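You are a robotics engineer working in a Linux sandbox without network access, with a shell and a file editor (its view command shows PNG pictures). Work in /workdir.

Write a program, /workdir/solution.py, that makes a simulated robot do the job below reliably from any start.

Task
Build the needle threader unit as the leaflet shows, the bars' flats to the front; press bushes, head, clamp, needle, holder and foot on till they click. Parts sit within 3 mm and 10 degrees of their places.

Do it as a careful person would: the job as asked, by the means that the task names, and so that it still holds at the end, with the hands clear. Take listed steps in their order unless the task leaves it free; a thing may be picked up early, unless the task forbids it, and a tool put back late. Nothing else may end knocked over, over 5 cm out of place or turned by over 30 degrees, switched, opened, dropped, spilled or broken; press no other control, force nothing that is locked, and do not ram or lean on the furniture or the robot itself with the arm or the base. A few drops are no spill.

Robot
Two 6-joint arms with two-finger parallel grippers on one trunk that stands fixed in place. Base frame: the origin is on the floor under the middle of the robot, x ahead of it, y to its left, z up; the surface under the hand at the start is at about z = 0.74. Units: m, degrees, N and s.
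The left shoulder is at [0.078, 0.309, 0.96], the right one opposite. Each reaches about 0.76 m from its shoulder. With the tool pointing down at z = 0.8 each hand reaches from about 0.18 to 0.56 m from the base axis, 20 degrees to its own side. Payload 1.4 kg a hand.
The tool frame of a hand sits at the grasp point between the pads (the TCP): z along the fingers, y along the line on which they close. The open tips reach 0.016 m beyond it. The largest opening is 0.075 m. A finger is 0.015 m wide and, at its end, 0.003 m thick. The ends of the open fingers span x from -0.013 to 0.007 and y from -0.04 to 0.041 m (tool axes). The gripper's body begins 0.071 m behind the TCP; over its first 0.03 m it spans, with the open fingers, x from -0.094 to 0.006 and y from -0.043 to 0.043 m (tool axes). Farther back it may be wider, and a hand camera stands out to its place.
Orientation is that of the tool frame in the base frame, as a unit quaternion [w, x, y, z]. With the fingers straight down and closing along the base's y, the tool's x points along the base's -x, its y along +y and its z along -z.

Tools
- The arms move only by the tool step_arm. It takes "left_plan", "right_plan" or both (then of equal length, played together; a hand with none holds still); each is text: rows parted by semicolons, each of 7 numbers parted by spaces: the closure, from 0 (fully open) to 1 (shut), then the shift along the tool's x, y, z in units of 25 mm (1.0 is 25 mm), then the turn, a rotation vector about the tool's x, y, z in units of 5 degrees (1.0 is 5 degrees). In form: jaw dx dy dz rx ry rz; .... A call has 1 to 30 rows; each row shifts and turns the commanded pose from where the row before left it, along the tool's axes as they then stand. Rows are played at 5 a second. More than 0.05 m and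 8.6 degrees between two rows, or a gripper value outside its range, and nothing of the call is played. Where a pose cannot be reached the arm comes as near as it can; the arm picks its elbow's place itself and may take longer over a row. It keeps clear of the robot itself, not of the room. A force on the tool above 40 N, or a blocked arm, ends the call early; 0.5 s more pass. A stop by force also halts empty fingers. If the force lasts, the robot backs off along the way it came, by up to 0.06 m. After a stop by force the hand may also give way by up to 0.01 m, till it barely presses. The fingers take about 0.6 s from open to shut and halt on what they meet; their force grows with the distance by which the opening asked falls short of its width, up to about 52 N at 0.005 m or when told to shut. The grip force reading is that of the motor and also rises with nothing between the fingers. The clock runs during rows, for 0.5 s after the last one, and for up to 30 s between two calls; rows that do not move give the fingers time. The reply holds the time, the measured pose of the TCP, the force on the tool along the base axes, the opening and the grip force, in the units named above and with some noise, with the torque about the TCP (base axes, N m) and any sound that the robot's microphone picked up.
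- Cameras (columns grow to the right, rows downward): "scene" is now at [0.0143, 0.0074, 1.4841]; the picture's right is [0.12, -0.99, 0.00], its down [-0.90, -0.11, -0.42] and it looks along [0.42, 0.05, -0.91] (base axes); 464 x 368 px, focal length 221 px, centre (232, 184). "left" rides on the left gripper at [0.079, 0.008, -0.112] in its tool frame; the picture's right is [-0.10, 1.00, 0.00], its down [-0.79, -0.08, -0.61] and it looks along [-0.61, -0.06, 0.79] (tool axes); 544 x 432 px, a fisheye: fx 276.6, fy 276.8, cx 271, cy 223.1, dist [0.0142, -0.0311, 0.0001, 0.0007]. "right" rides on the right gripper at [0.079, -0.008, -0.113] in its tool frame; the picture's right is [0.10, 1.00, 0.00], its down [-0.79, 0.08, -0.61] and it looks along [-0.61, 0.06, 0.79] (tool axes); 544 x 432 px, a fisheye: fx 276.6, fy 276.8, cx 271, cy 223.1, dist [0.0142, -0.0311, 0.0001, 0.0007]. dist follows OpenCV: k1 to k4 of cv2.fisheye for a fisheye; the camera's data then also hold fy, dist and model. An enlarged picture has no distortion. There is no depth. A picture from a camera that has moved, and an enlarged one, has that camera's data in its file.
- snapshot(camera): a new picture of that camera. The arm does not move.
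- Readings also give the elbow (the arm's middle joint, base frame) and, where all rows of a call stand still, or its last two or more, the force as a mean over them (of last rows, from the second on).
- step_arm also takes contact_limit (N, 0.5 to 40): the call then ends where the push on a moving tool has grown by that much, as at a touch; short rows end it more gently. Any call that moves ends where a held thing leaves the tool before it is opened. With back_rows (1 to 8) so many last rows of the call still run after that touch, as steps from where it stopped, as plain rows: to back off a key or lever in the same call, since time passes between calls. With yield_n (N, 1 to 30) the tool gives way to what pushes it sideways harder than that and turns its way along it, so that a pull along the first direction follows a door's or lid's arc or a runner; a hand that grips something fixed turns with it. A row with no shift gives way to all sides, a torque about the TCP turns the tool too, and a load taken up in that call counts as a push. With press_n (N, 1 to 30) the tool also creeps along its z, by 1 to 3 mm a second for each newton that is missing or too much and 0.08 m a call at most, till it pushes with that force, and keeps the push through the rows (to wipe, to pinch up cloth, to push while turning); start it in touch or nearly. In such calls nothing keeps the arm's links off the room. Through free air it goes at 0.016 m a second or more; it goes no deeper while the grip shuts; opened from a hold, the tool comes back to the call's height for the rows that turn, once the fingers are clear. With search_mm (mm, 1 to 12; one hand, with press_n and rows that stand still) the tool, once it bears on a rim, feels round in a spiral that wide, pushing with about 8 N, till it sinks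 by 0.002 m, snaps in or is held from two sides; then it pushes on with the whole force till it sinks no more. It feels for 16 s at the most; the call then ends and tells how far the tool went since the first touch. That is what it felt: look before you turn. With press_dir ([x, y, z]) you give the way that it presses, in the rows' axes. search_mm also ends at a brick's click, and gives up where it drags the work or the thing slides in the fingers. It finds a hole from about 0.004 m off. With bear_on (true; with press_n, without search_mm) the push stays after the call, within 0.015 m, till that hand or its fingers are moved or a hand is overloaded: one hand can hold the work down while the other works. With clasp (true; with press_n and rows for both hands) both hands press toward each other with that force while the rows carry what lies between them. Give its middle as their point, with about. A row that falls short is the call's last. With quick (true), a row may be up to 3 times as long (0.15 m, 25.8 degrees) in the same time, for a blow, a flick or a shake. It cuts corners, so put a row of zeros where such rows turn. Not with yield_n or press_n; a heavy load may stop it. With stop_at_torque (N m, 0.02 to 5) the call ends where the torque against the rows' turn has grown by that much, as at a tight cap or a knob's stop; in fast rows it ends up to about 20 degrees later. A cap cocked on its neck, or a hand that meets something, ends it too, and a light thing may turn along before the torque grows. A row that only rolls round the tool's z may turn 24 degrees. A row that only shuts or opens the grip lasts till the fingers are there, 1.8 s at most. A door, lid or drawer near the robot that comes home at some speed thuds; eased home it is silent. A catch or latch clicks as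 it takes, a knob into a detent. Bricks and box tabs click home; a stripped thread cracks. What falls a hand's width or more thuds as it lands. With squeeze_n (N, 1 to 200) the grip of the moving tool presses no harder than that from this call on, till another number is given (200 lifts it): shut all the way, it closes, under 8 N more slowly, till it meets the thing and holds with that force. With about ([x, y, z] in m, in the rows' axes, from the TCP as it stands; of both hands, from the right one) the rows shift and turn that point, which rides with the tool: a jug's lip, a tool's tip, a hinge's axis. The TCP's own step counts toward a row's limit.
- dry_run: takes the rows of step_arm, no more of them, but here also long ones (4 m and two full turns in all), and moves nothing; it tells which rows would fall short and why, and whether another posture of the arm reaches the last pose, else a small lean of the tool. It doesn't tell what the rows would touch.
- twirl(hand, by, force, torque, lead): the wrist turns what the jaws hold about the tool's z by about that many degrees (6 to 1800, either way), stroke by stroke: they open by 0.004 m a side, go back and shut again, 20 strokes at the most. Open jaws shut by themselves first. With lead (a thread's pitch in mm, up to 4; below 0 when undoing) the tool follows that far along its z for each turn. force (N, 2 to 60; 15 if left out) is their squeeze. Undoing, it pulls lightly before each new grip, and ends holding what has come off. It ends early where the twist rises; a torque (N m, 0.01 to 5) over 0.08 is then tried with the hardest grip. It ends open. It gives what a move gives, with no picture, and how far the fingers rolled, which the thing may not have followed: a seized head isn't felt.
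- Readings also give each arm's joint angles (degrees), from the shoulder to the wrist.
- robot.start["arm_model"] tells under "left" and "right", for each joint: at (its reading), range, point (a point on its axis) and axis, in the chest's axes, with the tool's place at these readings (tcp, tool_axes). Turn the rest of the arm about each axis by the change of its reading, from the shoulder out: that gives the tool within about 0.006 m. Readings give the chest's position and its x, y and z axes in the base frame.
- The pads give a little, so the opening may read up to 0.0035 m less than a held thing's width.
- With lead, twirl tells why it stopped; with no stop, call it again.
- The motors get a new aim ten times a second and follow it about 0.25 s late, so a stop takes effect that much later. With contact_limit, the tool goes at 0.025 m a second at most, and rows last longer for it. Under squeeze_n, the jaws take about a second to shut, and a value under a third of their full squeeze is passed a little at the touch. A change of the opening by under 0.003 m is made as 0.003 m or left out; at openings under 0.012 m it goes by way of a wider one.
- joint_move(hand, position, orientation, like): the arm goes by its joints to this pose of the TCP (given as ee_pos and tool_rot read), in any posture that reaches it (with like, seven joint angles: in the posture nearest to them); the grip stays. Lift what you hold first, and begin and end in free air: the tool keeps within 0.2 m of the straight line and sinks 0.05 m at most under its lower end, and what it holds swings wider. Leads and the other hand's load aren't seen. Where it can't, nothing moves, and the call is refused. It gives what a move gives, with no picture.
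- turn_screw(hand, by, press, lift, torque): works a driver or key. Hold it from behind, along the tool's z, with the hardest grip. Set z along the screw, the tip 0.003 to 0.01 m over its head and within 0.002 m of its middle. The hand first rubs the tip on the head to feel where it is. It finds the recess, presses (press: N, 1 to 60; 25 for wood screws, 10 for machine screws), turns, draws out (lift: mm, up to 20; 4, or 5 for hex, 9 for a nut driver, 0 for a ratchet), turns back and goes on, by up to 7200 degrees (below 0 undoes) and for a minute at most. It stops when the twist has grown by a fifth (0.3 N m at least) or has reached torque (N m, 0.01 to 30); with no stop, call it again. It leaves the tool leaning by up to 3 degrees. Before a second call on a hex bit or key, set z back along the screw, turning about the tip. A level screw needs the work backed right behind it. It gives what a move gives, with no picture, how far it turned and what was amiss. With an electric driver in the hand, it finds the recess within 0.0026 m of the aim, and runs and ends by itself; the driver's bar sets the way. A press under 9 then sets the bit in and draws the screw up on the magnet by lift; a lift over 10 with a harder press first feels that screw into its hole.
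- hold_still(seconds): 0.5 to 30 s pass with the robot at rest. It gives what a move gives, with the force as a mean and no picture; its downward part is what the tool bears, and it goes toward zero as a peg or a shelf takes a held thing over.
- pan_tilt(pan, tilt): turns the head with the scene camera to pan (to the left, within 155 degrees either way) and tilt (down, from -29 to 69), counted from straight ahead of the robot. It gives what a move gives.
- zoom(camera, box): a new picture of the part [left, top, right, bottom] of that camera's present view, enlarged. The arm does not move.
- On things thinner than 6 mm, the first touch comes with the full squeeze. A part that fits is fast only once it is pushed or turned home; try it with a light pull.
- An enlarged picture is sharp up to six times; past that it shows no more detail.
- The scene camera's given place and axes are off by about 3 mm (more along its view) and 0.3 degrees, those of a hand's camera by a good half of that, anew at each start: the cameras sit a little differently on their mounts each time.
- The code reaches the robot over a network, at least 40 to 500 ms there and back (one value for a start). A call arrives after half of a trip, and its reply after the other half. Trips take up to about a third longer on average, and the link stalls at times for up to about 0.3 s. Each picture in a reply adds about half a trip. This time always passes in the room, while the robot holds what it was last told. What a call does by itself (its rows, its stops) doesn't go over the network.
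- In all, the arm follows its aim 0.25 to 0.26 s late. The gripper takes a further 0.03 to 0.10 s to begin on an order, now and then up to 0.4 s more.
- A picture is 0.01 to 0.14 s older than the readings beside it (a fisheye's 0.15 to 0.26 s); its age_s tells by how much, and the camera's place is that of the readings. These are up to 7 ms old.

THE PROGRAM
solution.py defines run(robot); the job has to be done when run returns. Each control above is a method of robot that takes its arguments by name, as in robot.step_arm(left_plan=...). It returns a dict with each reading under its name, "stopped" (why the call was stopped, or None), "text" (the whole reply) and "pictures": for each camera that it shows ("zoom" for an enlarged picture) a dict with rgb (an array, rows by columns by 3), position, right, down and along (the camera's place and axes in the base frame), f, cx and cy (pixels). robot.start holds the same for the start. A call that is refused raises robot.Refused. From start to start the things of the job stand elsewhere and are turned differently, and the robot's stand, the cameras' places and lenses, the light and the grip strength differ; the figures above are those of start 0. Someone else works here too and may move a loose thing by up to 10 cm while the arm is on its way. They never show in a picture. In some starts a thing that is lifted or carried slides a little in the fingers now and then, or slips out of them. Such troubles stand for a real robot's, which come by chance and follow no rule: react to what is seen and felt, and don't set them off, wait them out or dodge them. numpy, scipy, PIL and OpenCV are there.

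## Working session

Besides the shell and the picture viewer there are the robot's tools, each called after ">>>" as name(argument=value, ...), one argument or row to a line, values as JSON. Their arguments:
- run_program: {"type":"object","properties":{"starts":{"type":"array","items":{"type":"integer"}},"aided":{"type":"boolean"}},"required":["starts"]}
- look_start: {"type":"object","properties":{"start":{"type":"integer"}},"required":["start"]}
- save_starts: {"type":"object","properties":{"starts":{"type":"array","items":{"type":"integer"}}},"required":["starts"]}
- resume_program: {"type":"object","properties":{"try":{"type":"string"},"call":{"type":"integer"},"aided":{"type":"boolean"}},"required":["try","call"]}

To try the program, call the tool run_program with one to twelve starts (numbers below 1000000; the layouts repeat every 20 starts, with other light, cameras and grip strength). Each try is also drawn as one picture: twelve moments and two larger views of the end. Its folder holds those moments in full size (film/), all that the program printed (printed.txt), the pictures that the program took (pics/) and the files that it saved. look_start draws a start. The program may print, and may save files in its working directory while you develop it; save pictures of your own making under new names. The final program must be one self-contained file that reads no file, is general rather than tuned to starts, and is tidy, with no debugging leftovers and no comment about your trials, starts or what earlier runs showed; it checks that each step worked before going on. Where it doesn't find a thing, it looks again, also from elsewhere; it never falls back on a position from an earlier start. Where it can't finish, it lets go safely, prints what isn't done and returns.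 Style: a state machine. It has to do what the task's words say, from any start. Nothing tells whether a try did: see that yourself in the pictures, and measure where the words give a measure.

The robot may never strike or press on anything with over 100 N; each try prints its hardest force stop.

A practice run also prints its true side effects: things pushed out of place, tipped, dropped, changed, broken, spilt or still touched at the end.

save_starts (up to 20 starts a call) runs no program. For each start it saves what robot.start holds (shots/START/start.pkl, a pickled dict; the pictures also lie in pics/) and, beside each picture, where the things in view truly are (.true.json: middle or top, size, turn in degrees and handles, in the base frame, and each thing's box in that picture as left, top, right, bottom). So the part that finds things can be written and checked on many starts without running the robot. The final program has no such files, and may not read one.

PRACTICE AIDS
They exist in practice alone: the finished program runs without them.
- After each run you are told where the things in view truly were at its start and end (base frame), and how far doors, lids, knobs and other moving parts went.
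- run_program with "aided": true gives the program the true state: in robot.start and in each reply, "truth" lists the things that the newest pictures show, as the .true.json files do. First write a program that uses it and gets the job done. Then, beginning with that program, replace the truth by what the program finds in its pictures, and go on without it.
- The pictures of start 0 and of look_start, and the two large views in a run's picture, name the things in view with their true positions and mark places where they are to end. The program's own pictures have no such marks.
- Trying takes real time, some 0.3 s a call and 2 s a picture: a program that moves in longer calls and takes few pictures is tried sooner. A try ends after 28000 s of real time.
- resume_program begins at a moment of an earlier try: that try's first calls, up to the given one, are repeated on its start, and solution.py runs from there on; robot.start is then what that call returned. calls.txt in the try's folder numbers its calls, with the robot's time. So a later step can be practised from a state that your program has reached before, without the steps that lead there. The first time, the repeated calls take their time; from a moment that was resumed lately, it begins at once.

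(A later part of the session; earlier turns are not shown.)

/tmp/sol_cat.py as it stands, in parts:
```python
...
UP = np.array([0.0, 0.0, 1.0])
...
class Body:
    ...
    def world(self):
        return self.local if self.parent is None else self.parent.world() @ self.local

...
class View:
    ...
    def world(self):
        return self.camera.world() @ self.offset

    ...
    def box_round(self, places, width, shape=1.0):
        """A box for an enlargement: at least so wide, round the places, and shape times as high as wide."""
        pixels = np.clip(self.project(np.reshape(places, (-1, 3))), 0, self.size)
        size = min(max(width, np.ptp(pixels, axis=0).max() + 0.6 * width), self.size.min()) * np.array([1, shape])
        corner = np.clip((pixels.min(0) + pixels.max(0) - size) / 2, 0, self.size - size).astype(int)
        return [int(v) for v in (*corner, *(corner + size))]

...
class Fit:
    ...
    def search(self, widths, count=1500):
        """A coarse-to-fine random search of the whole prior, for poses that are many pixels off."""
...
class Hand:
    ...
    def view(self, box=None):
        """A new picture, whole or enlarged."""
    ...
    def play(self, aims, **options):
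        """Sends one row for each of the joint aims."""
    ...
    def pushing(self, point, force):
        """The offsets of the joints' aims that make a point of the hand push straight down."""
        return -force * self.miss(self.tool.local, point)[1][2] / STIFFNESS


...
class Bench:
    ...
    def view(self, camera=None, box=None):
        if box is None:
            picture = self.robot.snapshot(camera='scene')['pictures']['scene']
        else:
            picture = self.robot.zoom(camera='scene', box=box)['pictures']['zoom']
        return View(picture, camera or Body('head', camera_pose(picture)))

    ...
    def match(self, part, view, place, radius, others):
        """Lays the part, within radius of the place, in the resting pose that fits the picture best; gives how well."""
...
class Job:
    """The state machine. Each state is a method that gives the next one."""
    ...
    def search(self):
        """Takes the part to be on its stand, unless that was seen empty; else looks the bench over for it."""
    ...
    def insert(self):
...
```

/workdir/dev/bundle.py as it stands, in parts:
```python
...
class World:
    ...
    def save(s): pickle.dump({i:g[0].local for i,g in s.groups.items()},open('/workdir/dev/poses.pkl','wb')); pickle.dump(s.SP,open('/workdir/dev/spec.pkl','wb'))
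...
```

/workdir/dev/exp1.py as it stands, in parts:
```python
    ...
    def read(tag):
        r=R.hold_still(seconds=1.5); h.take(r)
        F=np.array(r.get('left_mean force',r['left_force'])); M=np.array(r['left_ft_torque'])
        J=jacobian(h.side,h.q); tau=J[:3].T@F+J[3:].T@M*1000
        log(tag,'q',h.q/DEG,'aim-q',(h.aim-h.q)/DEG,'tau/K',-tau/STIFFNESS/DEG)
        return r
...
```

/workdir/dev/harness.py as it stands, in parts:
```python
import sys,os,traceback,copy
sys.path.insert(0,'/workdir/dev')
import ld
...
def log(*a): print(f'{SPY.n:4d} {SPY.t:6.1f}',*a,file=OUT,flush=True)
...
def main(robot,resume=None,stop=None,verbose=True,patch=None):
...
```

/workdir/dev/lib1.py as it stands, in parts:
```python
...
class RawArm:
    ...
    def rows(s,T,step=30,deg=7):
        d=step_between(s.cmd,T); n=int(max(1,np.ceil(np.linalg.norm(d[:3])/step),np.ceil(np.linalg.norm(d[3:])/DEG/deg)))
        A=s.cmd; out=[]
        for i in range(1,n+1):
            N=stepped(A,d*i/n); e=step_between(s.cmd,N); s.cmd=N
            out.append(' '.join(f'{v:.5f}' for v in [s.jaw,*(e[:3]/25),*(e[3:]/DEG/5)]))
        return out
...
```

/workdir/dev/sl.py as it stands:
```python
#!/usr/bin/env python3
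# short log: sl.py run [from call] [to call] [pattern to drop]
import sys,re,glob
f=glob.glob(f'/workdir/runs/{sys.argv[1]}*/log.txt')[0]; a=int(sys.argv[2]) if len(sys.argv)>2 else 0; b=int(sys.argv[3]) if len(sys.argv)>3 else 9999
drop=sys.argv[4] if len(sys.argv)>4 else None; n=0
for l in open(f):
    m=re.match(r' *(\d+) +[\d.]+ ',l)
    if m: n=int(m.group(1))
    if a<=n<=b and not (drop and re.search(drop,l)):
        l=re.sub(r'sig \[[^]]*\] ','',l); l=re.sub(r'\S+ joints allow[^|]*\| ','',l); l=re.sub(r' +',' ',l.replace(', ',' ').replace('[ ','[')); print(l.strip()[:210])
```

```bash
cd /workdir; grep -h "push on the" runs/*/printed.txt | cut -c1-150 | sort | uniq -c | sort -rn | head -20; grep -l "push on the" runs/*/printed.txt; grep -h "blocked" runs/0[12]*/log.txt | cut -c1-200 | head -8; grep -B0 -A1 "^9[2-5] \|^23[4-7] " runs/043_start470/raw.txt | cut -c1-260
```

```text
      5 the push on the rear bush ended: stopped in row 4 (right hand): the arm was blocked; the commanded pose is now the measured one
      5 the push on the rear bush ended: stopped in row 3 (right hand): the arm was blocked; the commanded pose is now the measured one
      4 the push on the rear bush ended: stopped in row 1 (right hand): the arm was blocked; the commanded pose is now the measured one
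      3 the push on the front bush ended: stopped in row 3 (right hand): the arm was blocked (hand on something outside); the commanded pose is now the measur
      2 the push on the front bush ended: stopped in row 4 (right hand): the arm was blocked (hand on something outside); the commanded pose is now the measur
      2 the push on the front bush ended: stopped in row 3 (left hand): the arm was blocked (hand on something outside); the commanded pose is now the measure
      2 the push on the front bush ended: stopped in row 1 (right hand): the arm was blocked (hand on something outside); the commanded pose is now the measur
      1 the push on the rear bush ended: stopped in row 1 (right hand): the arm was blocked (hand on something outside); the commanded pose is now the measure
      1 the push on the front bush ended: stopped in row 8 (left hand): the force on the tool passed its limit at 40 N (the readings are from after the stop);
      1 the push on the front bush ended: stopped in row 4 (right hand): the arm was blocked; the commanded pose is now the measured one
      1 the push on the front bush ended: stopped in row 1 (left hand): the arm was blocked (hand on something outside); the commanded pose is now the measure
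      1 the push on the foot ended: stopped in row 3 (right hand): the arm was blocked; the commanded pose is now the measured one
      1 the push on the foot ended: stopped in row 3 (left hand): the arm was blocked; the commanded pose is now the measured one
runs/031_start208/printed.txt
runs/031_start218/printed.txt
runs/033_start208/printed.txt
runs/034_start208/printed.txt
runs/036_start316/printed.txt
  96  135.4    !! step_arm stopped in row 3 (left hand): the arm was blocked (hand on something outside); the commanded pose is now the measured one left joints allow a turn about the tool's z of: [12
  96  135.4    TROUBLE stopped in row 3 (left hand): the arm was blocked (hand on something outside); the commanded pose is now the measured one
 132  185.4    !! step_arm stopped in row 3 (left hand): the arm was blocked (hand on something outside); the commanded pose is now the measured one left joints allow a turn about the tool's z of: [12
 132  185.4    TROUBLE stopped in row 3 (left hand): the arm was blocked (hand on something outside); the commanded pose is now the measured one
 162  225.4    !! step_arm stopped in row 3 (left hand): the arm was blocked (hand on something outside); the commanded pose is now the measured one left joints allow a turn about the tool's z of: [12
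 162  225.4    TROUBLE stopped in row 3 (left hand): the arm was blocked (hand on something outside); the commanded pose is now the measured one
 185  254.4    !! step_arm stopped in row 3 (left hand): the arm was blocked (hand on something outside); the commanded pose is now the measured one left joints allow a turn about the tool's z of: [12
 185  254.4    TROUBLE stopped in row 3 (left hand): the arm was blocked (hand on something outside); the commanded pose is now the measured one
92 step_arm 000 0.00000 0.00000 0.00000 0.00000 0.00000; 1.00000 1.12778 0.02031 0.58063 -0.02867 1.15517 0.02507; 1.00000 0.00000 0.00000 0.00000 0.00000 0.00000 0.00000'}
   left joints allow a turn about the tool's z of: [120.0, -120.0]
93 step_arm 0.00000 0.00000 0.00000 0.00000 0.00000; 1.00000 0.00000 0.00000 0.00000 0.00000 0.00000 0.00000; 1.00000 -1.02210 -0.01884 -0.68643 0.03587 -1.15084 -0.02734'}
   left joints allow a turn about the tool's z of: [120.0, -120.0]
94 step_arm 00 0.00000 0.00000 0.00000 0.00000; 1.00000 -0.98616 -0.01736 -0.67978 0.03356 -1.15368 -0.02477; 1.00000 -1.02393 -0.01793 -0.68591 0.03349 -1.15366 -0.02601'}
   left joints allow a turn about the tool's z of: [120.0, -120.0]
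95 step_arm 01703 -0.65959 0.05617 -1.14846 -0.06418; 1.00000 -1.07973 0.01660 -0.66155 0.05315 -1.14870 -0.06113; 1.00000 0.00000 0.00000 0.00000 0.00000 0.00000 0.00000'}
   left joints allow a turn about the tool's z of: [120.0, -120.0]
--
234 step_arm  -0.02759 0.33178 0.03017 0.69803 -0.00310; 1.00000 0.66969 -0.02678 0.33206 0.03001 0.69804 -0.00345; 1.00000 0.00000 0.00000 0.00000 0.00000 0.00000 0.00000'}
   left joints allow a turn about the tool's z of: [120.0, -120.0]
235 step_arm 0000 0.00000 0.00000 0.00000 0.00000; 1.00000 -0.61913 0.02276 -0.36970 -0.02627 -0.69586 0.00181; 1.00000 -0.63272 0.02338 -0.37114 -0.02636 -0.69585 0.00169'}
   left joints allow a turn about the tool's z of: [120.0, -120.0]
236 step_arm 0 -0.36726 -0.02589 -0.69050 0.00182; 1.00000 -0.61552 0.02259 -0.36909 -0.02598 -0.69049 0.00171; 1.00000 -0.62891 0.02320 -0.37051 -0.02607 -0.69049 0.00160'}
   left joints allow a turn about the tool's z of: [120.0, -120.0]
237 step_arm 00425 -0.35841 -0.01037 -0.68013 0.00815; 1.00000 -0.67271 0.00402 -0.35803 -0.00992 -0.68013 0.00863; 1.00000 0.00000 0.00000 0.00000 0.00000 0.00000 0.00000'}
   left joints allow a turn about the tool's z of: [120.0, -120.0]
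```

```bash
cd /workdir; python3 dev/pv.py 043_start470 3 96 99 123 238 241 287 2>&1 | tail -2; cat dev/pv.py | head -20
```

```text
#!/usr/bin/env python3
# pv.py run cols index...: raw hand pictures by their number
import sys,glob,cv2,numpy as np
d=glob.glob(f'/workdir/runs/{sys.argv[1]}*')[0]; cols=int(sys.argv[2]); ims=[]
for n in sys.argv[3:]:
    f=sorted(glob.glob(d+'/pics/*.png'),key=lambda p:abs(int(p.split('/')[-1].split('_')[0])-int(n)))[0]
    im=cv2.imread(f)[::-1,::-1]; im=cv2.resize(im,(400,int(400*im.shape[0]/im.shape[1])),interpolation=cv2.INTER_AREA); cv2.putText(im,f.split('/')[-1][:-4],(3,16),0,0.55,(255,0,255),2); ims.append(im)
H=max(i.shape[0] for i in ims);W=400
M=np.zeros((H*((len(ims)+cols-1)//cols),W*cols,3),np.uint8)
for k,i in enumerate(ims): M[(k//cols)*H:(k//cols)*H+i.shape[0],(k%cols)*W:(k%cols)*W+i.shape[1]]=i
cv2.imwrite('/tmp/a.png',M)
```

```bash
cd /workdir; n=$(grep -n "PLAN foot" runs/043_start468/log.txt | head -1 | sed -E 's/^[0-9]+: *([0-9]+).*/\1/'); python3 dev/sl.py 043_start468 $n 999 'nudge|fit|alt|settle|real' | cut -c1-190 | head -120
```

```text
672 1202.9 true holder [-0.4 0.1 -0.3] yaw 0/0 tilt 1/1
672 1202.9 CHOOSE holder
672 1202.9 PLAN foot
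672 1202.9 APPROACH foot right (0 45) (0 45) at [441. -255. 766.]
676 1212.0 true foot [0.1 0.1 -0.5] yaw 0/0 tilt 0/0
677 1212.0 true foot [0.1 0.1 -0.5] yaw 0/0 tilt 0/0
677 1212.0 GRASP foot
678 1215.3 slide 22 miss [-1.53 0.87 -0.79 -0.06 0.42 0.39] F [-0.5 -0.9 1.2] gap 29.3
680 1219.1 slide 14 miss [-1. -1.93 -0.8 -0.03 0.33 -0.46] F [-0.8 0. 1.3] gap 29.3
682 1220.3 true foot [0.1 0.1 -0.5] yaw 0/0 tilt 0/0
686 1225.2 true foot [0.2 0.3 0.5] yaw 0/0 tilt 0/0
686 1225.2 LIFT foot gap 15.0 off [-69.51 -253.16 -187.81] tilt [-0.17 -0.13] yaw 0.2 hold [0.34 0.22 -0.01 0.32 -0.25 0.3 ]
687 1228.3 slide 21 miss [-0.72 -1.22 -0.33 -0.05 0.09 -0.09] F [0.4 -0.1 -0.6] gap 15.0
687 1228.3 CARRY foot gap 15.0 off [-68.76 -251.92 -166.46] tilt [-0.26 -0.18] yaw 0.3
689 1235.3 true foot [1.5 0. -0.7] yaw 0/0 tilt 1/0
690 1235.3 true foot [1.7 -0. -0.8] yaw 0/0 tilt 1/0
690 1235.3 ALIGN foot gap 15.0 off [-1.74 -1. 16.41] tilt [0.26 0.11] yaw -0.1 hold [0.34 0.24 -0.01 0.34 -0.3 0.29]
691 1238.4 slide 6 miss [1.19 -0.09 3.28 0.1 -0.18 -0.01] F [-0.1 -0.1 -1. ] gap 15.0
695 1242.0 true foot [1.9 0.7 -0.7] yaw 0/0 tilt 0/0
704 1253.4 ENGAGE foot gap 15.0 off [-0.66 -0.31 9.73] tilt [-0.19 0.24] yaw -0.1
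705 1254.8 push depth 7.1 xy [-0.1 -0.2] tilt [0.1 0.4] M [-0.03 0. -0.01] F [-1. 2.1 1.3]
706 1256.1 push depth 4.8 xy [-0.8 0.8] tilt [0.3 0.6] M [-0.02 0.02 0. ] F [0.9 -0.8 1.9]
707 1257.5 push depth 4.6 xy [0.1 -0.2] tilt [0.3 0.6] M [-0.02 0.04 -0.01] F [-2.1 -1.9 2.4]
708 1260.7 wiggle 0.5 depth 4.6 -> 4.5 [0.55 1.06 -0.11] F [-2.8 -2.1 2.2]
709 1263.9 wiggle 1.2 depth 4.5 -> 4.3 [0.19 0.06 -0.2 ] F [-3.1 -0.8 2.8]
710 1267.1 wiggle 2 depth 4.3 -> 4.3 [-0.1 0.04 -0.01] F [-0.9 -0.3 3.8]
710 1267.1 BACK_OFF foot gap 15.0 off [0.05 0.83 4.26] tilt [0.1 0.45] yaw -0.1
710 1267.1 LIFT foot gap 15.0 off [0.05 0.83 4.26] tilt [0.1 0.45] yaw -0.1 hold [0.35 0.24 -0.06 0.27 -0.31 0.26]
711 1269.7 slide 16 miss [0.85 0.28 1.39 0.07 -0.09 -0.02] F [-0.8 0.1 0.3] gap 15.0
711 1269.7 CARRY foot gap 15.0 off [-0.82 0.53 19.1 ] tilt [0.19 0.52] yaw -0.0
713 1271.5 true foot [1.4 -0.3 -2.3] yaw 0/0 tilt 1/0
714 1271.5 true foot [2. 0.3 -0.6] yaw 0/0 tilt 1/1
714 1271.5 ALIGN foot gap 15.0 off [-3.16 -1.29 16.17] tilt [0.59 0.4 ] yaw 0.1 hold [0.34 0.22 -0.02 0.22 -0.25 0.2 ]
715 1274.4 slide 6 miss [0.61 -1.55 1. -0.07 -0.05 -0.14] F [2.5 1.6 1.3] gap 15.0
719 1278.0 true foot [2.2 0. -0.7] yaw 0/0 tilt 1/0
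723 1282.2 true foot [1.9 0.5 -0.3] yaw 0/1 tilt 1/1
725 1285.3 ENGAGE foot gap 15.0 off [-0.82 -0.19 9.6 ] tilt [0.12 0.28] yaw 0.7
726 1286.7 push depth 4.6 xy [0.2 -0.5] tilt [0.6 0.7] M [0.01 0. 0.01] F [-1.4 -0.3 0.7]
727 1288.1 push depth 4.1 xy [0.8 -1.4] tilt [0.6 0.7] M [-0.05 0.02 0.04] F [-0.2 -0.5 2.7]
728 1289.6 push depth 4.0 xy [1.4 -0.1] tilt [0.4 0.5] M [0. 0.05 -0.02] F [-0.8 0.7 3.3]
729 1292.8 wiggle 0.5 depth 4.0 -> 3.9 [0.22 -0.29 -0.14] F [-1.8 -1.2 2.4]
730 1296.0 wiggle 1.2 depth 3.9 -> 3.8 [-0.45 0.81 -0.1 ] F [-2.7 -1.5 2.7]
731 1299.2 wiggle 2 depth 3.8 -> 3.7 [0.41 -0.69 -0.1 ] F [-2. -1.1 4.4]
731 1299.2 PRESS foot gap 15.0 off [0.41 -0.47 3.61] tilt [0.35 0.68] yaw 0.5
732 1300.7 push depth -0.8 xy [-1.9 -0.6] tilt [1.1 1. ] M [0.04 -0.11 0.04] F [-0.3 0.6 11.1]
733 1302.6 push depth -0.6 xy [-2.3 0.3] tilt [1.1 0.9] M [0.03 -0.09 0.03] F [0. -0.3 12. ]
734 1305.2 push depth -1.2 xy [-1.9 -0.2] tilt [1.1 1. ] M [0.05 -0.16 -0.04] F [-2.6 -2.3 10. ]
735 1306.8 push depth 0.7 xy [0.5 0.1] tilt [0.6 0.7] M [-0.02 0. 0.02] F [-0.4 -0.6 2.8]
736 1306.8 true foot [2.2 0.3 -0. ] yaw 0/1 tilt 1/1
736 1306.8 RELEASE foot gap 15.0 off [-1.33 0.77 0.63] tilt [0.51 0.54] yaw 0.8
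738 1311.8 slide 35 miss [1.03 -3.35 1.8 -0.24 0.06 -0.21] F [2.4 1.5 0.5] gap 30.0
738 1311.8 CHECK foot
739 1311.8 true foot [1.2 -0. -0.6] yaw 1/1 tilt 3/3
739 1311.8 PLAN foot
739 1311.8 APPROACH foot right (0 45) (0 45) at [510. -2. 954.]
743 1316.8 true foot [-0.2 0.3 -0.7] yaw 1/1 tilt 3/2
744 1316.8 true foot [1.2 0.3 -0.6] yaw 1/0 tilt 3/3
744 1316.8 GRASP foot
745 1320.0 slide 18 miss [0.56 -1.95 -0.47 -0.13 -0.19 -0.29] F [0.6 1.5 1.6] gap 30.0
751 1328.6 slide 14 miss [1.38 -1.42 0.99 0.22 -0.23 -0.15] F [-1.9 -1. 1.1] gap 30.0
757 1334.5 true foot [1.7 0.1 -0.5] yaw 1/0 tilt 3/3
761 1339.6 true foot [1.3 -0.8 0.2] yaw 0/0 tilt 4/3
761 1339.6 INSERT foot gap 15.0 off [-2.1 -0.14 0.82] tilt [-3.18 -0.34] yaw -0.0
762 1342.3 slide 2 miss [-0.19 -0.18 -2.73 0.01 0.23 0.22] F [-3.5 -1.8 -1.6] gap 15.0
762 1342.3 PRESS foot gap 15.0 off [-1.72 -0.09 1.64] tilt [-0.23 0.01] yaw -0.2
763 1344.1 push depth -0.4 xy [-2.1 0.5] tilt [0.3 0.3] M [0.02 -0.15 -0.01] F [-1.5 -1.9 9.2]
764 1345.9 push depth -1.5 xy [-3.1 1.1] tilt [0.5 0.5] M [0.02 -0.16 0.01] F [-3.5 -3. 9.3]
765 1348.6 push depth -1.5 xy [-1.4 -1.3] tilt [0.5 0.4] M [0.03 -0.14 -0.04] F [-2.2 -2. 10. ]
766 1350.2 push depth 0.8 xy [0.3 0.5] tilt [-0.1 0.2] M [0.04 -0.07 0.01] F [-1.1 -1.4 0.6]
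767 1350.2 true foot [1.9 0.4 -0.1] yaw -1/0 tilt 1/1
767 1350.2 RELEASE foot gap 15.0 off [-2.93 0.63 0.85] tilt [-0.49 -0.14] yaw 0.3
769 1355.2 slide 35 miss [0.84 -0.54 -0.96 0.08 0. -0.16] F [2.8 2.4 0.6] gap 30.0
769 1355.2 CHECK foot
770 1355.2 true foot [1.4 -0. -0.5] yaw -1/-1 tilt 4/3
770 1355.2 PLAN foot
770 1355.2 APPROACH foot left (0 50) (0 50) at [510. -2. 954.]
777 1377.5 true foot [-0.4 -0. -0.7] yaw -1/-1 tilt 4/2
778 1377.5 true foot [1.3 -0.2 -0.5] yaw -1/-1 tilt 4/3
778 1377.5 GRASP foot
779 1380.8 slide 17 miss [-0.98 -0.05 0.76 -0.11 -0.23 -0. ] F [0.4 -1. 1. ] gap 29.5
780 1383.3 slide 13 miss [-0.19 0.31 1.82 -0.32 -0.25 0.35] F [-2.3 1.1 0.1] gap 29.5
784 1387.0 true foot [2.1 -0.1 -0.5] yaw -1/-1 tilt 4/3
786 1389.6 true foot [0.7 0.8 -0.6] yaw 0/-1 tilt 4/3
786 1389.6 INSERT foot gap 15.0 off [-2.47 0.13 0.65] tilt [-3.43 -0.25] yaw -1.2
787 1392.6 slide 2 miss [-0.47 -0.62 -2.66 0.11 0.39 -0.1 ] F [-1.9 1.2 -0.6] gap 15.0
787 1392.6 PRESS foot gap 15.0 off [-1.71 0.86 1.55] tilt [-0.39 0.11] yaw 0.1
788 1394.4 push depth -0.2 xy [-1.7 -0.7] tilt [0. 0.] M [-0.01 -0.18 0. ] F [1.5 -2.2 11.6]
789 1396.2 push depth -1.1 xy [-1.2 0.5] tilt [0.1 -0.1] M [0. -0.14 0. ] F [0.3 -0.3 13.9]
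790 1399.0 push depth -1.6 xy [-1.8 -0.4] tilt [0.2 -0.1] M [-0.01 -0.15 -0.02] F [-1.1 0.5 12.8]
791 1400.6 push depth 1.0 xy [0.1 -1.8] tilt [-0.6 0.2] M [-0.04 -0.02 -0.03] F [-1.3 2.8 0.2]
792 1400.6 true foot [1.5 0.7 0.2] yaw 1/0 tilt 2/2
792 1400.6 RELEASE foot gap 15.0 off [-2.46 -0.74 0.62] tilt [-1.7 0.36] yaw 0.1
794 1405.7 slide 35 miss [1. 0.46 -2.72 0.17 0.02 -0.13] F [0.8 -0.8 -0.1] gap 30.0
794 1405.7 CHECK foot
795 1405.7 true foot [-0.1 0.1 -0.8] yaw 1/1 tilt 4/2
795 1405.7 PLAN foot
795 1405.7 APPROACH foot left (0 50) (0 50) at [510. -2. 954.]
799 1410.3 true foot [-0.1 0.1 -0.8] yaw 1/2 tilt 4/2
800 1410.3 true foot [0.7 0.3 -0.8] yaw 1/1 tilt 4/2
800 1410.3 GRASP foot
801 1413.6 slide 21 miss [0.8 -0.25 0.42 -0.07 -0.38 -0.07] F [1.6 -2.3 1.8] gap 30.0
802 1416.2 slide 14 miss [0.03 0.41 -1.5 0.03 0.26 0.15] F [-1.2 0.9 0.2] gap 30.0
805 1418.6 MOVED presser spring [3.5 0.2 0.1] yaw -16/-14 tilt 0/2 [518. -7. 874.]
805 1418.6 true foot [2.8 0.4 -0.5] yaw 1/1 tilt 4/3
809 1423.7 true foot [1.5 -0.6 -0.7] yaw 1/2 tilt 4/3
809 1423.7 LIFT foot gap 15.0 off [-3.29 -0.21 0.68] tilt [-3.08 -0.29] yaw 1.5 hold [0.91 0.4 0.39 0.93 -2.1 0.98]
810 1426.7 slide 20 miss [0.37 2.16 1.15 -0.04 -0.02 0.1 ] F [-0.9 1. -0.7] gap 15.0
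810 1426.7 CARRY foot gap 15.0 off [-3.67 -2.38 19.35] tilt [-3.06 -0.33] yaw 1.4
812 1428.5 true foot [1.1 -0.5 -1. ] yaw 0/0 tilt 1/1
813 1428.5 true foot [1.4 -0.4 0.2] yaw 0/-0 tilt 1/1
813 1428.5 ALIGN foot gap 15.0 off [-2.38 -0.61 20.61] tilt [-1. -0.23] yaw -0.1 hold [0.99 0.4 0.44 1.2 -2.19 0.81]
814 1432.2 slide 10 miss [-0.12 -0.96 2.54 -0.28 -0.11 -0.05] F [-1.4 0.9 -0.8] gap 15.0
819 1437.0 true foot [1.7 0.2 -0.9] yaw 0/1 tilt 1/1
823 1442.4 ENGAGE foot gap 15.0 off [-1.27 0.35 9.83] tilt [0.08 -0.25] yaw -1.2
824 1443.8 push depth 3.7 xy [-0.7 -0.9] tilt [0.5 -0.7] M [0.04 0.01 -0.02] F [-1.1 0.4 1.4]
825 1445.2 push depth 3.0 xy [-0.3 -0.6] tilt [0.6 -0.7] M [0. 0. 0.] F [-1.4 1.9 -0.6]
826 1446.5 push depth 1.2 xy [-0.4 -1. ] tilt [0.7 -0.9] M [-0.01 -0.01 0.01] F [-2.9 2.3 1. ]
826 1446.5 INSERT foot gap 15.0 off [-1.66 -0.9 1.1 ] tilt [0.71 -0.86] yaw -1.2
827 1448.5 slide 3 miss [-0.82 -0.76 -2.63 0.16 0.17 -0.01] F [0.9 -1.4 0.3] gap 15.0
827 1448.5 PRESS foot gap 15.0 off [-0.42 0.84 1.58] tilt [-0.17 0.16] yaw 0.0
```

```bash
cd /workdir; cat > /tmp/fp.py <<'E'
import glob,re,sys,numpy as np
part=sys.argv[1]; rows=[]
for run in sorted(glob.glob('/workdir/runs/03[6-9]_*')+glob.glob('/workdir/runs/04[0-9]_*')):
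    try: L=open(run+'/log.txt').read().split('\n')
    except: continue
    cur=None; prev=''; k=0
    for l in L:
        m=re.match(r'\s*(\d+)\s+[\d.]+ ([A-Z_]+) (.*)',l)
        if m:
            n,st,rest=m.groups()
            if st=='APPROACH': ap=re.sub(r'.*(left|right) \(.*?\) (\(.*?\)).*',r'\1\2',rest)
            if cur and st!='PRESS': cur['end']=re.search(r'off \[(.*?)\]',rest).group(1).split()[2] if 'off' in rest else ''; rows.append(cur); cur=None
            if st=='PRESS' and rest.startswith(part): k+=1; cur=dict(run=run[-3:],k=k,ap=ap,prev=prev,info=re.sub(r' +',' ',rest[rest.index('off'):]),p=[],ok='')
            prev=st
        if cur and 'push depth' in l:
            g=re.search(r'depth (\S+) xy \[(.*?)\] tilt \[(.*?)\] M \[(.*?)\] F \[(.*?)\]',l).groups(); cur['p'].append('%s@%.0f'%(g[0],float(g[4].split()[2])))
        if cur and 'heard' in l: cur['ok']=l.split('heard:')[1].strip()[:12]; cur['p'].append('!')
for r in sorted(rows,key=lambda r:bool(r['ok'])): print(r['run'],r['k'],r['ap'],r['prev'][:3],r['info'],*r['p'],'end',r['end'])
E
python3 /tmp/fp.py foot | cut -c1-170
```

```text
302 1 right(0, 45) INS off [-1.75 0.54 1.5 ] tilt [-0.31 -0.45] yaw 0.3 -0.7@11 -1.7@11 -1.7@11 1.3@3 end 0.97
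304 1 left(0, 50) INS off [0.36 0.12 0.43] tilt [ 1.25 -0.63] yaw -0.1 -1.2@10 -2.1@11 -2.3@12 0.9@2 end 1.02
310 1 left(0, 40) ENG off [ 0.23 -0.26 4.08] tilt [ 1.05 -0.82] yaw -0.9 -0.6@8 -0.8@9 -0.9@12 1.4@3 end 0.73
312 1 right(0, 40) ENG off [-0.04 -0.39 3.74] tilt [0.39 0.85] yaw 0.5 0.5@9 0.1@10 -0.3@11 0.9@4 end 0.75
413 1 left(0, 16) INS off [-0.31 -0.09 0.79] tilt [-0.06 0.01] yaw -0.2 -0.3@10 -0.9@11 -1.2@13 -0.3@4 end -0.13
419 1 left(0, 35) INS off [ 0.13 -0.69 1.16] tilt [0.12 0.1 ] yaw 0.0 -0.8@9 -1.4@11 -1.6@11 0.2@3 end 0.58
422 1 right(0, 45) INS off [-0.85 0.03 1.65] tilt [-0.22 -0.23] yaw -0.0 -1.1@11 -1.9@12 -2.0@10 0.6@3 end 0.69
425 1 right(0, 30) INS off [-0.76 0.96 2.14] tilt [-0.13 0.02] yaw 0.1 0.5@8 -0.5@10 -0.3@12 1.7@1 end 1.6
426 1 left(0, 30) INS off [ 0. -0.41 1.3 ] tilt [-0.3 0.34] yaw 0.3 0.0@9 -1.0@11 -0.9@13 0.8@3 end 0.96
460 1 right(0, 25) INS off [-0.1 0.82 1.33] tilt [-0.02 -0.29] yaw 0.0 0.7@8 -0.1@12 -0.4@12 0.7@4 end 0.8
461 1 left(0, 30) ENG off [-1.68 -1.76 3.6 ] tilt [ 0.84 -1.2 ] yaw -0.3 0.9@8 0.1@10 0.1@11 1.2@2 end 1.27
464 1 left(0, 45) ENG off [0.6 0.03 3.31] tilt [ 0.78 -0.26] yaw 0.4 -0.9@9 -1.2@11 -1.5@11 1.1@2 end 0.84
467 1 right(0, 35) INS off [-0.07 -0.66 1.53] tilt [-0.3 0.03] yaw -0.3 -0.9@9 -2.0@10 -1.6@12 0.8@4 end 0.8
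468 1 right(0, 45) ENG off [ 0.41 -0.47 3.61] tilt [0.35 0.68] yaw 0.5 -0.8@11 -0.6@12 -1.2@10 0.7@3 end 0.63
468 2 right(0, 45) INS off [-1.72 -0.09 1.64] tilt [-0.23 0.01] yaw -0.2 -0.4@9 -1.5@9 -1.5@10 0.8@1 end 0.85
468 3 left(0, 50) INS off [-1.71 0.86 1.55] tilt [-0.39 0.11] yaw 0.1 -0.2@12 -1.1@14 -1.6@13 1.0@0 end 0.62
468 4 left(0, 50) INS off [-0.42 0.84 1.58] tilt [-0.17 0.16] yaw 0.0 -0.4@12 -1.5@13 -1.8@12 0.7@-0 end 0.78
301 1 left(0, 30) INS off [-0.38 0.69 1.73] tilt [-0.53 0.12] yaw -0.0 1.2@10 ! 0.0@12 0.5@2 end 0.42
302 2 left(0, 35) INS off [ 0.01 -1.76 1.2 ] tilt [-0.52 0.22] yaw 0.1 0.9@9 ! -0.2@9 -0.1@-0 end -0.17
304 2 left(0, 35) INS off [-0.37 -0.75 0.77] tilt [-0.2 -0.32] yaw -0.1 -1.4@11 ! -2.7@12 -0.4@1 end -0.44
308 1 right(0, 45) INS off [-1.22 -0.1 1.87] tilt [-0.4 0.01] yaw 0.1 0.3@10 ! -0.5@13 0.3@2 end 0.29
309 1 right(0, 8) INS off [-0.84 -0.3 1.38] tilt [ 0.14 -0.19] yaw 0.0 0.8@8 -0.2@11 ! -0.7@12 0.3@3 end 0.25
310 2 left(0, 30) INS off [-1.39 -0.29 0.65] tilt [-2.62 -0.22] yaw -2.9 -0.8@10 ! -2.2@12 -0.2@0 end -0.28
311 1 left(0, 12) INS off [0.71 0.79 1.68] tilt [0.02 0.06] yaw 0.5 0.8@8 -0.1@12 ! -0.5@13 -0.1@4 end -0.14
312 2 right(0, 40) INS off [ 0.37 -1.08 0.77] tilt [-0.72 -0.12] yaw -0.1 -0.0@11 ! -1.3@10 -0.1@1 end -0.26
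314 1 left(0, 25) INS off [ 0.03 -0.2 2.46] tilt [-0.21 0.04] yaw -0.1 1.9@8 ! 0.7@10 1.1@-1 end 1.13
316 1 right(0, 25) INS off [-0.34 -0.4 2.31] tilt [-0.21 -0.41] yaw -0.2 1.3@7 ! 0.1@13 0.6@4 end 0.57
317 1 right(0, 8) INS off [ 0. -0.71 2.21] tilt [ 0.01 -0.35] yaw -0.1 1.6@9 ! 0.3@10 0.7@5 end 0.69
413 2 left(0, 16) INS off [-0.3 0.1 0.69] tilt [-2.12 -0.35] yaw -2.0 0.4@9 ! -1.3@14 -0.6@2 end -0.65
415 1 right(0, 8) INS off [-0.3 0.48 1.98] tilt [-0.15 -0.58] yaw 0.1 0.7@8 -0.4@9 ! -0.9@12 0.2@4 end 0.21
419 2 left(0, 30) INS off [-0.83 -0.14 0.64] tilt [-2.25 -0.3 ] yaw -0.1 -1.0@11 ! -2.1@13 -0.7@1 end -0.7
422 2 left(0, 35) INS off [-1.24 -0.18 0.69] tilt [-2.7 0.79] yaw -1.9 0.4@13 ! -0.2@11 -0.4@2 end -0.48
425 2 left(0, 35) INS off [-0.66 -0.32 0.68] tilt [-2.41 -0.52] yaw -1.4 -1.1@10 ! -2.5@12 -0.7@1 end -0.78
426 2 left(0, 25) INS off [ 1.26 -0.44 0.57] tilt [-2.1 -0.95] yaw 0.2 -0.3@9 ! -1.6@14 -0.7@1 end -0.66
429 1 right(0, 12) INS off [-0.41 0.32 2.15] tilt [-0.12 -0.25] yaw 0.0 1.0@8 0.4@11 ! -0.1@11 0.7@3 end 0.66
431 1 left(0, 8) INS off [-0.55 0.48 1.86] tilt [-0.12 0.08] yaw -0.1 1.1@8 0.5@11 ! -0.2@13 0.2@5 end 0.13
433 1 left(0, 16) INS off [0.16 0.73 1.16] tilt [0.13 0.23] yaw 0.2 0.4@7 -0.3@11 ! -0.9@12 -0.5@4 end -0.53
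434 1 left(0, 25) INS off [-0.64 0.22 1.8 ] tilt [-0.22 0.16] yaw -0.1 0.6@11 ! -0.1@12 0.2@4 end 0.19
437 1 right(0, 8) INS off [-0.34 1.21 1.76] tilt [-0.3 -0.27] yaw -0.1 0.9@8 0.0@12 ! -0.5@12 -0.1@0 end -0.11
438 1 left(0, 50) INS off [-0.32 -1.24 1.69] tilt [-0.26 0.11] yaw -0.2 1.1@10 ! -0.0@11 0.4@-1 end 0.37
460 2 right(0, 30) INS off [-1.6 -0.19 0.49] tilt [-2.79 0.02] yaw 0.5 -0.0@9 ! -1.3@13 -0.9@0 end -0.94
461 2 left(0, 25) INS off [ 1.14 -0.19 0.56] tilt [-2.02 0.1 ] yaw -0.8 0.3@9 ! -0.9@11 -0.7@-2 end -0.66
463 1 right(0, 12) INS off [ 0.02 -0.12 1.9 ] tilt [ 0.04 -0.21] yaw -0.2 0.7@8 0.1@12 ! -0.3@12 0.6@4 end 0.55
464 2 left(0, 35) INS off [-1.89 -0.39 0.42] tilt [-2.06 -0.04] yaw 0.6 -2.0@10 ! -2.9@12 -0.5@1 end -0.55
467 2 right(0, 40) INS off [-1.76 -0.68 0.58] tilt [-2.18 0.26] yaw -0.3 -2.2@9 ! -3.3@11 -0.9@1 end -0.97
468 5 left(0, 50) INS off [-2. -0.59 1.29] tilt [-0.47 0.22] yaw -0.1 -0.1@12 -1.2@12 ! -2.7@14 -1.4@2 end -1.55
470 1 left(0, 40) INS off [ 0.59 -0.01 1.36] tilt [-0.43 0.22] yaw 0.0 -0.8@11 ! -1.9@11 0.1@0 end 0.05
472 1 right(0, 40) INS off [-0.18 -0.11 1.01] tilt [-0.2 -0.36] yaw 0.0 0.2@8 ! -0.8@11 -0.2@-1 end -0.18
473 1 left(0, 12) INS off [-0.16 -0.17 1.39] tilt [-0.07 0.31] yaw 0.1 0.8@8 0.0@11 ! -0.4@12 0.1@3 end 0.06
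475 1 right(0, 12) INS off [0.06 0.23 1.6 ] tilt [-0.06 -0.42] yaw -0.0 0.1@7 ! -0.9@13 0.1@4 end 0.02
476 1 right(0, 25) INS off [-0.14 -0.61 2.06] tilt [-0.34 -0.16] yaw 0.1 1.0@7 ! -0.3@11 0.4@1 end 0.37
```

```bash
cd /workdir; (python3 /tmp/fp.py 'rear bush'; python3 /tmp/fp.py 'front bush') | cut -c1-150 > /tmp/b.txt; grep -v '!' /tmp/b.txt; grep '!' /tmp/b.txt | awk 'NR%3==0'
```

```text
302 1 left(-30, 25) INS off [0.75 2.05 1.54] tilt [-0.02 -0.44] yaw -30.1 2.0@15 1.8@15 0.8@14 0.4@3 end 0.34
304 1 left(-30, 25) INS off [0.73 0.61 1.75] tilt [-0.24 -0.32] yaw 15.0 -0.5@11 -0.6@13 -0.6@13 1.2@1 end 1.4
423 1 right(90, 0) INS off [ 0.31 -0.18 1.77] tilt [ 0.11 -0.15] yaw 134.9 0.6@10 0.5@15 0.5@14 1.6@2 end 1.95
423 2 right(45, 16) INS off [ 0.11 -0.01 1.26] tilt [-0.01 -0.11] yaw 0.1 0.6@12 0.3@14 -0.4@15 0.4@2 end 0.31
426 1 left(-30, 20) INS off [-0.46 -0.55 1.02] tilt [-0.04 -0.12] yaw 14.8 0.7@11 0.5@14 -0.3@14 0.2@1 end 0.32
431 1 left(-30, 16) INS off [-0.47 -0.7 1.09] tilt [0.13 0. ] yaw 45.1 1.3@11 1.1@14 -0.2@15 0.2@4 end 0.24
433 1 left(-75, 50) INS off [0.1 0.18 1.56] tilt [0.17 0.1 ] yaw -74.9 0.4@12 0.3@14 0.3@14 1.3@2 end 1.32
438 1 left(-30, 30) INS off [0.52 0.33 1.88] tilt [-0.08 0.11] yaw 15.2 2.1@10 1.9@15 1.1@15 1.0@2 end 0.44
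447 1 left(-30, 25) INS off [ 0.47 -0.13 1.11] tilt [ 0. -0.04] yaw 15.2 -0.2@11 -0.4@12 -0.6@14 0.6@2 end 0.66
452 1 right(30, 25) INS off [ 0.8 -0.3 1.8] tilt [-0.23 -0.17] yaw -15.3 1.5@11 1.3@13 0.3@15 0.8@0 end 0.5
470 1 left(-30, 20) INS off [-0.19 -1.41 1.44] tilt [-0.06 0.22] yaw -29.6 0.4@11 -0.2@14 -0.3@14 1.6@3 end 1.46
470 2 left(-30, 20) INS off [0.64 0.4 1.12] tilt [0.11 0.13] yaw 0.3 -0.1@12 -0.5@14 -0.6@15 1.0@4 end 1.3
470 3 left(-30, 20) INS off [ 0.04 -1.1 1.41] tilt [0.15 0.36] yaw -0.1 -0.3@12 -0.4@12 -0.2@17 0.9@3 end 1.55
470 4 left(-30, 20) INS off [0.57 0.54 1.75] tilt [-0.15 0.08] yaw -0.0 -0.2@14 -0.3@15 -0.3@16 1.3@4 end 1.43
470 5 left(-30, 20) INS off [ 0.11 -0.14 1.52] tilt [0.08 0.1 ] yaw -0.1 -0.1@17 -0.2@15 -0.1@15 1.6@2 end 1.55
302 1 left(-15, 25) INS off [-0.26 0.3 1.79] tilt [0.17 0.03] yaw -15.1 2.1@10 1.9@14 1.9@13 1.5@2 end 1.55
302 2 left(-15, 25) INS off [-0.32 -0.28 1.44] tilt [-0.12 0.04] yaw -0.1 1.9@14 1.6@15 0.7@15 0.2@-1 end 0.13
311 1 left(-15, 30) INS off [0.57 0.66 1.23] tilt [-0.29 -0.16] yaw -30.0 1.3@11 1.1@14 1.0@15 1.3@2 end 1.2
314 1 left(-15, 20) INS off [-0.18 -0.85 2.49] tilt [-0.09 0.03] yaw -45.3 1.9@11 1.5@11 1.5@15 1.5@4 end 1.43
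316 1 left(-15, 25) INS off [0.05 0.95 2.71] tilt [-0.24 -0.51] yaw -15.2 2.0@12 1.0@12 0.8@14 2.9@4 end 3.02
316 2 left(-15, 25) INS off [-0.33 -0.44 3.36] tilt [-0.3 -0.08] yaw -15.3 2.1@12 1.3@12 1.0@15 2.8@2 end 3.12
316 3 left(-15, 25) INS off [-0.67 -0.62 2.67] tilt [ 0.01 -0.25] yaw -15.3 1.6@13 1.1@12 1.0@15 3.0@4 end 3.07
316 4 left(-15, 25) INS off [-1.41 -0.68 2.68] tilt [ 0.12 -0.24] yaw -15.3 1.5@13 1.2@15 0.9@14 3.2@1 end 3.28
419 1 left(0, 30) INS off [0.14 0.76 1.51] tilt [ 0.14 -0.15] yaw 15.1 0.4@12 0.1@14 0.1@14 1.1@3 end 1.35
429 1 right(15, 16) INS off [-0.59 0.58 1.67] tilt [-0.04 -0.11] yaw -44.9 1.2@10 1.1@14 0.6@15 2.1@0 end 1.71
431 1 left(-15, 30) INS off [-0.68 -0.55 1.37] tilt [-0.11 -0.14] yaw -30.5 1.5@10 1.2@14 1.0@16 1.2@3 end 1.44
449 1 right(15, 8) INS off [-0.11 0. 1.56] tilt [-0.03 -0.07] yaw -104.8 1.0@13 0.7@14 0.7@16 1.3@3 end 1.63
456 1 left(-16, 25) INS off [-1. -0.91 2.43] tilt [ 0.12 -0. ] yaw -15.3 0.7@15 0.4@14 0.3@14 1.8@4 end 1.7
456 2 right(14, 20) INS off [-0.06 -0.39 1.45] tilt [-0.06 -0.09] yaw -0.1 0.9@12 0.8@15 -0.1@16 0.2@3 end 0.16
447 1 right(0, 35) INS off [-0.51 0.5 1.98] tilt [-0.11 0.07] yaw -29.8 -0.7@11 -1.0@13 -1.0@14 1.4@2 end 1.38
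464 1 left(-15, 25) INS off [-0.55 -0.71 1.93] tilt [-0.05 -0.23] yaw -15.2 0.4@11 0.1@14 -0.0@13 1.8@5 end 1.87
467 1 right(15, 25) INS off [-1.22 0.39 1.44] tilt [-0.08 0.21] yaw -44.7 -0.1@11 -0.2@12 -0.6@14 1.2@3 end 1.44
470 1 left(-15, 20) INS off [0.82 1.66 2.51] tilt [-0.1 0.1] yaw 15.7 0.9@14 0.8@14 0.9@14 2.5@4 end 2.23
470 2 left(-15, 20) INS off [0.81 0.67 1.46] tilt [0.03 0.01] yaw 0.0 0.1@11 -0.1@13 -0.0@15 1.3@3 end 1.42
470 3 left(-15, 20) INS off [ 0.34 -0.03 1.2 ] tilt [-0.11 0.12] yaw 0.4 -0.2@14 -0.2@15 -0.1@16 1.3@3 end 1.41
470 4 left(-15, 20) INS off [0.81 0.83 1.93] tilt [-0.12 0.43] yaw 0.1 -0.1@13 -0.3@16 -0.4@14 1.3@2 end 1.54
470 5 left(-15, 20) INS off [-0.25 -0.56 1.23] tilt [-0.23 0.25] yaw 0.1 0.1@12 -0.1@17 -0.1@15 1.4@4 end 1.5
476 1 left(-15, 25) INS off [-0.26 -0.07 2.42] tilt [-0.22 -0.03] yaw 45.0 0.4@10 0.1@12 0.1@15 2.1@3 end 1.36
308 1 right(30, 35) INS off [-0.46 0.49 1.43] tilt [-0.1 -0.16] yaw -15.1 0.9@12 0.7@16 ! -0.2@14 0.2@3 end 0.19
311 1 left(-30, 12) INS off [-0. 0.1 1.55] tilt [-0.06 -0.06] yaw 45.3 1.6@11 1.4@14 ! 0.3@14 0.4@1 end 0.36
316 1 right(30, 20) INS off [ 0.38 -0.59 1.67] tilt [-0.09 0.12] yaw -15.1 1.4@14 1.2@15 ! -0.1@14 0.4@2 end 0.4
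413 1 left(-75, 50) INS off [-0.59 -1.06 1.37] tilt [0.19 0.32] yaw -74.9 0.7@11 0.3@13 ! -0.6@13 0.1@3 end 0.13
422 1 left(-30, 25) INS off [-0.09 -0.51 1.61] tilt [-0.08 0.32] yaw -29.8 2.2@13 1.9@16 ! 0.7@14 0.4@1 end 0.39
433 2 left(-30, 20) INS off [-0.26 -0.24 1.29] tilt [ 0.01 -0. ] yaw 0.1 1.2@11 0.9@15 ! -0.3@14 -0.1@3 end -0.08
437 1 right(90, 40) INS off [-0.04 1.45 1.76] tilt [ 0.28 -0.88] yaw -44.9 1.3@11 1.1@12 ! 0.1@12 0.4@0 end 0.36
443 1 right(90, 0) INS off [-0.14 0.03 2.33] tilt [-0.09 0.33] yaw 135.2 0.9@9 0.7@14 ! 0.1@12 0.7@2 end 0.72
456 1 right(29, 20) INS off [ 0.09 -0.49 1.42] tilt [-0.09 0.02] yaw -30.1 1.1@13 0.9@16 ! 0.0@13 0.4@-0 end 0.38
460 1 left(-45, 20) INS off [-0.16 -0.83 2.11] tilt [0.16 0.17] yaw 0.1 1.3@10 1.0@13 ! -0.0@12 0.5@0 end 0.48
464 1 left(-30, 25) INS off [ 0.49 -0.17 1.48] tilt [-0.07 -0.13] yaw 15.1 -0.6@12 -0.9@13 ! -1.8@12 0.1@1 end 0.05
472 1 right(45, 25) INS off [-0.31 -0.12 1.01] tilt [ 0.07 -0.18] yaw -15.1 0.9@11 0.5@13 ! -0.8@11 -0.3@2 end -0.31
476 1 right(30, 20) INS off [-0.57 0.63 1.6 ] tilt [-0.01 -0.04] yaw -15.1 1.2@13 1.0@14 ! 0.0@14 0.5@0 end 0.51
304 1 left(-15, 25) INS off [-0.46 -0.51 0.83] tilt [-0.37 -0.03] yaw -15.1 -0.2@12 -0.5@13 ! -1.4@15 0.3@3 end 0.28
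310 1 left(-15, 16) INS off [0.53 0.19 2.22] tilt [-0.06 -0.18] yaw 0.3 0.6@12 0.3@14 ! -1.0@12 0.7@2 end 0.7
314 2 left(-15, 20) INS off [ 0.11 -0.22 1.35] tilt [-0.11 -0. ] yaw 0.1 1.3@11 1.2@16 ! 0.0@14 -0.0@3 end -0.03
317 1 right(0, 40) INS off [ 0. -0.18 0.94] tilt [ 0.22 -0.07] yaw -134.9 0.5@10 0.3@14 ! -0.8@12 -0.2@-0 end -0.21
419 2 left(-15, 20) INS off [-0.43 0.58 0.74] tilt [-0.1 -0. ] yaw -0.2 0.2@12 -0.2@14 ! -1.4@14 -0.3@2 end -0.3
425 1 left(-15, 25) INS off [ 0.01 -0.18 1.54] tilt [-0.25 -0.35] yaw 14.7 0.3@12 0.1@14 ! -0.8@12 0.5@0 end 0.46
431 2 left(-15, 20) INS off [0. 0.13 1.11] tilt [ 0.04 -0.03] yaw -0.1 0.9@14 0.9@16 ! -0.2@16 -0.0@-0 end -0.03
435 1 right(15, 20) INS off [-0.05 -0.06 0.96] tilt [ 0.08 -0.34] yaw 14.9 0.0@11 0.1@14 ! -1.0@15 -0.1@1 end -0.08
440 1 left(-15, 16) INS off [ 0.26 -0.38 1.24] tilt [-0.06 0.46] yaw -0.2 0.6@11 0.3@15 ! -0.5@12 -0.1@1 end -0.14
444 1 left(-15, 25) INS off [0.04 0.18 1.67] tilt [-0.1 0.06] yaw -15.2 0.2@11 -0.1@13 ! -0.4@15 1.4@3 end 1.1
452 1 left(-15, 30) INS off [0.7 0.76 1.1 ] tilt [-0.51 -0.4 ] yaw 15.0 0.8@12 0.4@14 ! -0.7@15 0.0@2 end 0.05
447 2 right(15, 25) INS off [ 0.32 -0.05 0.93] tilt [-0.05 -0.15] yaw 0.2 -0.6@13 -1.0@15 ! -2.2@13 -0.3@0 end -0.31
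463 1 left(-15, 25) INS off [-0.05 0.19 1.61] tilt [ 0.1 -0.14] yaw 0.0 0.9@12 0.8@15 ! -0.2@16 0.3@1 end 0.32
468 1 left(-30, 35) INS off [0.48 0.93 1.85] tilt [-0.09 0.11] yaw -29.9 0.9@12 0.4@14 ! -0.2@13 0.8@4 end 0.78
475 1 right(15, 20) INS off [-1. 1.41 1.33] tilt [ 0.09 -0.27] yaw 0.2 0.7@13 0.2@14 ! -0.9@12 0.4@1 end 0.44
```

```bash
cd /workdir; ls runs/043_start468/ck | grep foot; cat > solution.py <<'E'
import sys; sys.path.insert(0,'/workdir/dev')
import harness
from ld import *
def run(robot):
    def patch(job):
        def press(self):
            hand,part=self.hand,self.part
            base=hand.q; point=part.local[:3,3]; k=0
            for share in (0,0.25,0.5,0.75,1,1.2,0.5,0):
                hand.play([hand.aim*0.5+0.5*(base+hand.pushing(point,share*23))]+[base+hand.pushing(point,share*23)]*3)
                v=hand.view(hand.lens.box_round(part.world()[:3,3]+4*UP,70))
                Image.fromarray(v.rgb).save(f'load{k}.png'); k+=1
                T=harness.SPY.truth; T=[t for v in T.values() for t in v] if isinstance(T,dict) else T
                harness.log('share',share,[ {k:t[k] for k in t if k in('centre','tilt','yaw')} for t in T if 'foot' in t['name']])
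            return None
        Job.press=press
    harness.main(robot,resume='/workdir/runs/043_start468/ck/0731_press_foot.pkl',patch=patch)
E
```

```text
0672_plan_foot.pkl
0677_grasp_foot.pkl
0687_carry_foot.pkl
0690_align_foot.pkl
0711_carry_foot.pkl
0714_align_foot.pkl
0731_press_foot.pkl
0739_plan_foot.pkl
0744_grasp_foot.pkl
0762_press_foot.pkl
0770_plan_foot.pkl
0778_grasp_foot.pkl
0787_press_foot.pkl
0795_plan_foot.pkl
0800_grasp_foot.pkl
0810_carry_foot.pkl
0813_align_foot.pkl
0827_press_foot.pkl
0835_plan_foot.pkl
0840_grasp_foot.pkl
0851_press_foot.pkl
0858_choose_foot.pkl
```

>>> resume_program(
  try="043_start468",
  call=731,
  aided=true,
)

```text
start 468: the program ran to its end; ended at 1811 s after 424 calls; force stops 1, the hardest at 40 N; side effects: tu frame tipped; picture: runs/044_start468/film.png
truly, at the start (base frame, m): threader shaft middle [0.57, 0.14, 0.812], turned -90.0 degrees; needle bar middle [0.571, -0.13, 0.818], turned -90.0 degrees; presser bar middle [0.571, -0.195, 0.835], turned -90.0 degrees; oil ring middle [0.5, -0.13, 0.764], turned -90.0 degrees; presser spring middle [0.5, -0.195, 0.778], turned -90.0 degrees; presser collar middle [0.5, -0.26, 0.765], turned -90.0 degrees; return spring middle [0.57, 0.205, 0.772], turned -90.0 degrees; threader lever middle [0.5, 0.155, 0.766], turned -90.0 degrees; stop collar middle [0.5, 0.23, 0.765], turned -90.0 degrees; bronze bush middle [0.394, 0.079, 0.761], turned -95.0 degrees; threader head middle [0.444, 0.136, 0.767], turned -90.0 degrees; needle clamp middle [0.44, -0.136, 0.77], turned -90.0 degrees; foot holder middle [0.438, -0.195, 0.771], turned -90.0 degrees; zigzag foot middle [0.435, -0.26, 0.765], turned -90.0 degrees; head frame middle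 [0.5, 0.005, 0.818], turned -90.0 degrees; threader parts board middle [0.475, 0.005, 0.758], turned -90.0 degrees
truly, at the end (base frame, m): threader shaft middle [0.466, -0.146, 0.819], turned 83.0 degrees; needle bar middle [0.473, -0.145, 0.791], turned 96.0 degrees; presser bar middle [0.472, -0.189, 0.782], turned 46.0 degrees; oil ring middle [0.465, -0.164, 0.785], turned 132.0 degrees; presser spring middle [0.462, -0.208, 0.778], turned 0.0 degrees; presser collar middle [0.442, -0.242, 0.77], turned 121.0 degrees; return spring middle [0.458, -0.166, 0.811], turned 153.0 degrees; threader lever middle [0.451, -0.185, 0.821], turned 69.0 degrees; stop collar middle [0.45, -0.187, 0.805], turned 135.0 degrees; bronze bush middle [0.471, -0.149, 0.79], turned -42.0 degrees; bronze bush middle [0.473, -0.185, 0.782], turned 144.0 degrees; threader head middle [0.451, -0.196, 0.799], turned 73.0 degrees; needle clamp middle [0.449, -0.202, 0.767], turned 89.0 degrees; machine needle middle [0.442, -0.223, 0.767], turned 89.0 degrees; foot holder middle [0.429, -0.262, 0.766], turned 40.0 degrees; zigzag foot middle [0.413, -0.266, 0.763], turned 24.0 degrees
press was cut short: stopped in row 4 (right hand): the arm was blocked; the commanded pose is now the measured one
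press was cut short: stopped in row 4 (right hand): the arm was blocked; the commanded pose is now the measured one
press was cut short: stopped in row 4 (right hand): the arm was blocked; the commanded pose is now the measured one
carry was cut short: the pictures do not show the bench where it should be
approach was cut short: the pictures do not show the bench where it should be
approach was cut short: the pictures do not show the bench where it should be
approach was cut short: the pictures do not show the bench where it should be
approach was cut short: the pictures do not show the bench where it should be
approach was cut short: the pictures do not show the bench where it should be
approach was cut short: the pictures do not show the bench where it should be
approach was cut short: the pictures do not show the bench where it should be
approach was cut short: the pictures do not show the bench where it should be
approach was cut short: the pictures do not show the bench where it should be
approach was cut short: the pictures do not show the bench where it should be
approach was cut short: the pictures do not show the bench where it should be
approach was cut short: the pictures do not show the bench where it should be
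approach was cut short: the pictures do not show the bench where it should be
grasp was cut short: the fingers closed to 0.0 mm
approach was cut short: the pictures do not show the bench where it should be
approach was cut short: the pictures do not show the bench where it should be
approach was cut short: the pictures do not show the bench where it should be
approach was cut short: the pictures do not show the bench where it should be
approach was cut short: the pictures do not show the bench where it should be
approach was cut short: the pictures do not show the bench where it should be
approach was cut short: the pictures do not show the bench where it should be
approach was cut short: stopped in row 14 (right hand): the force on the tool passed its limit at 40 N (the readings are from after the stop); the commanded pose is now the measured one
Not done: foot
```

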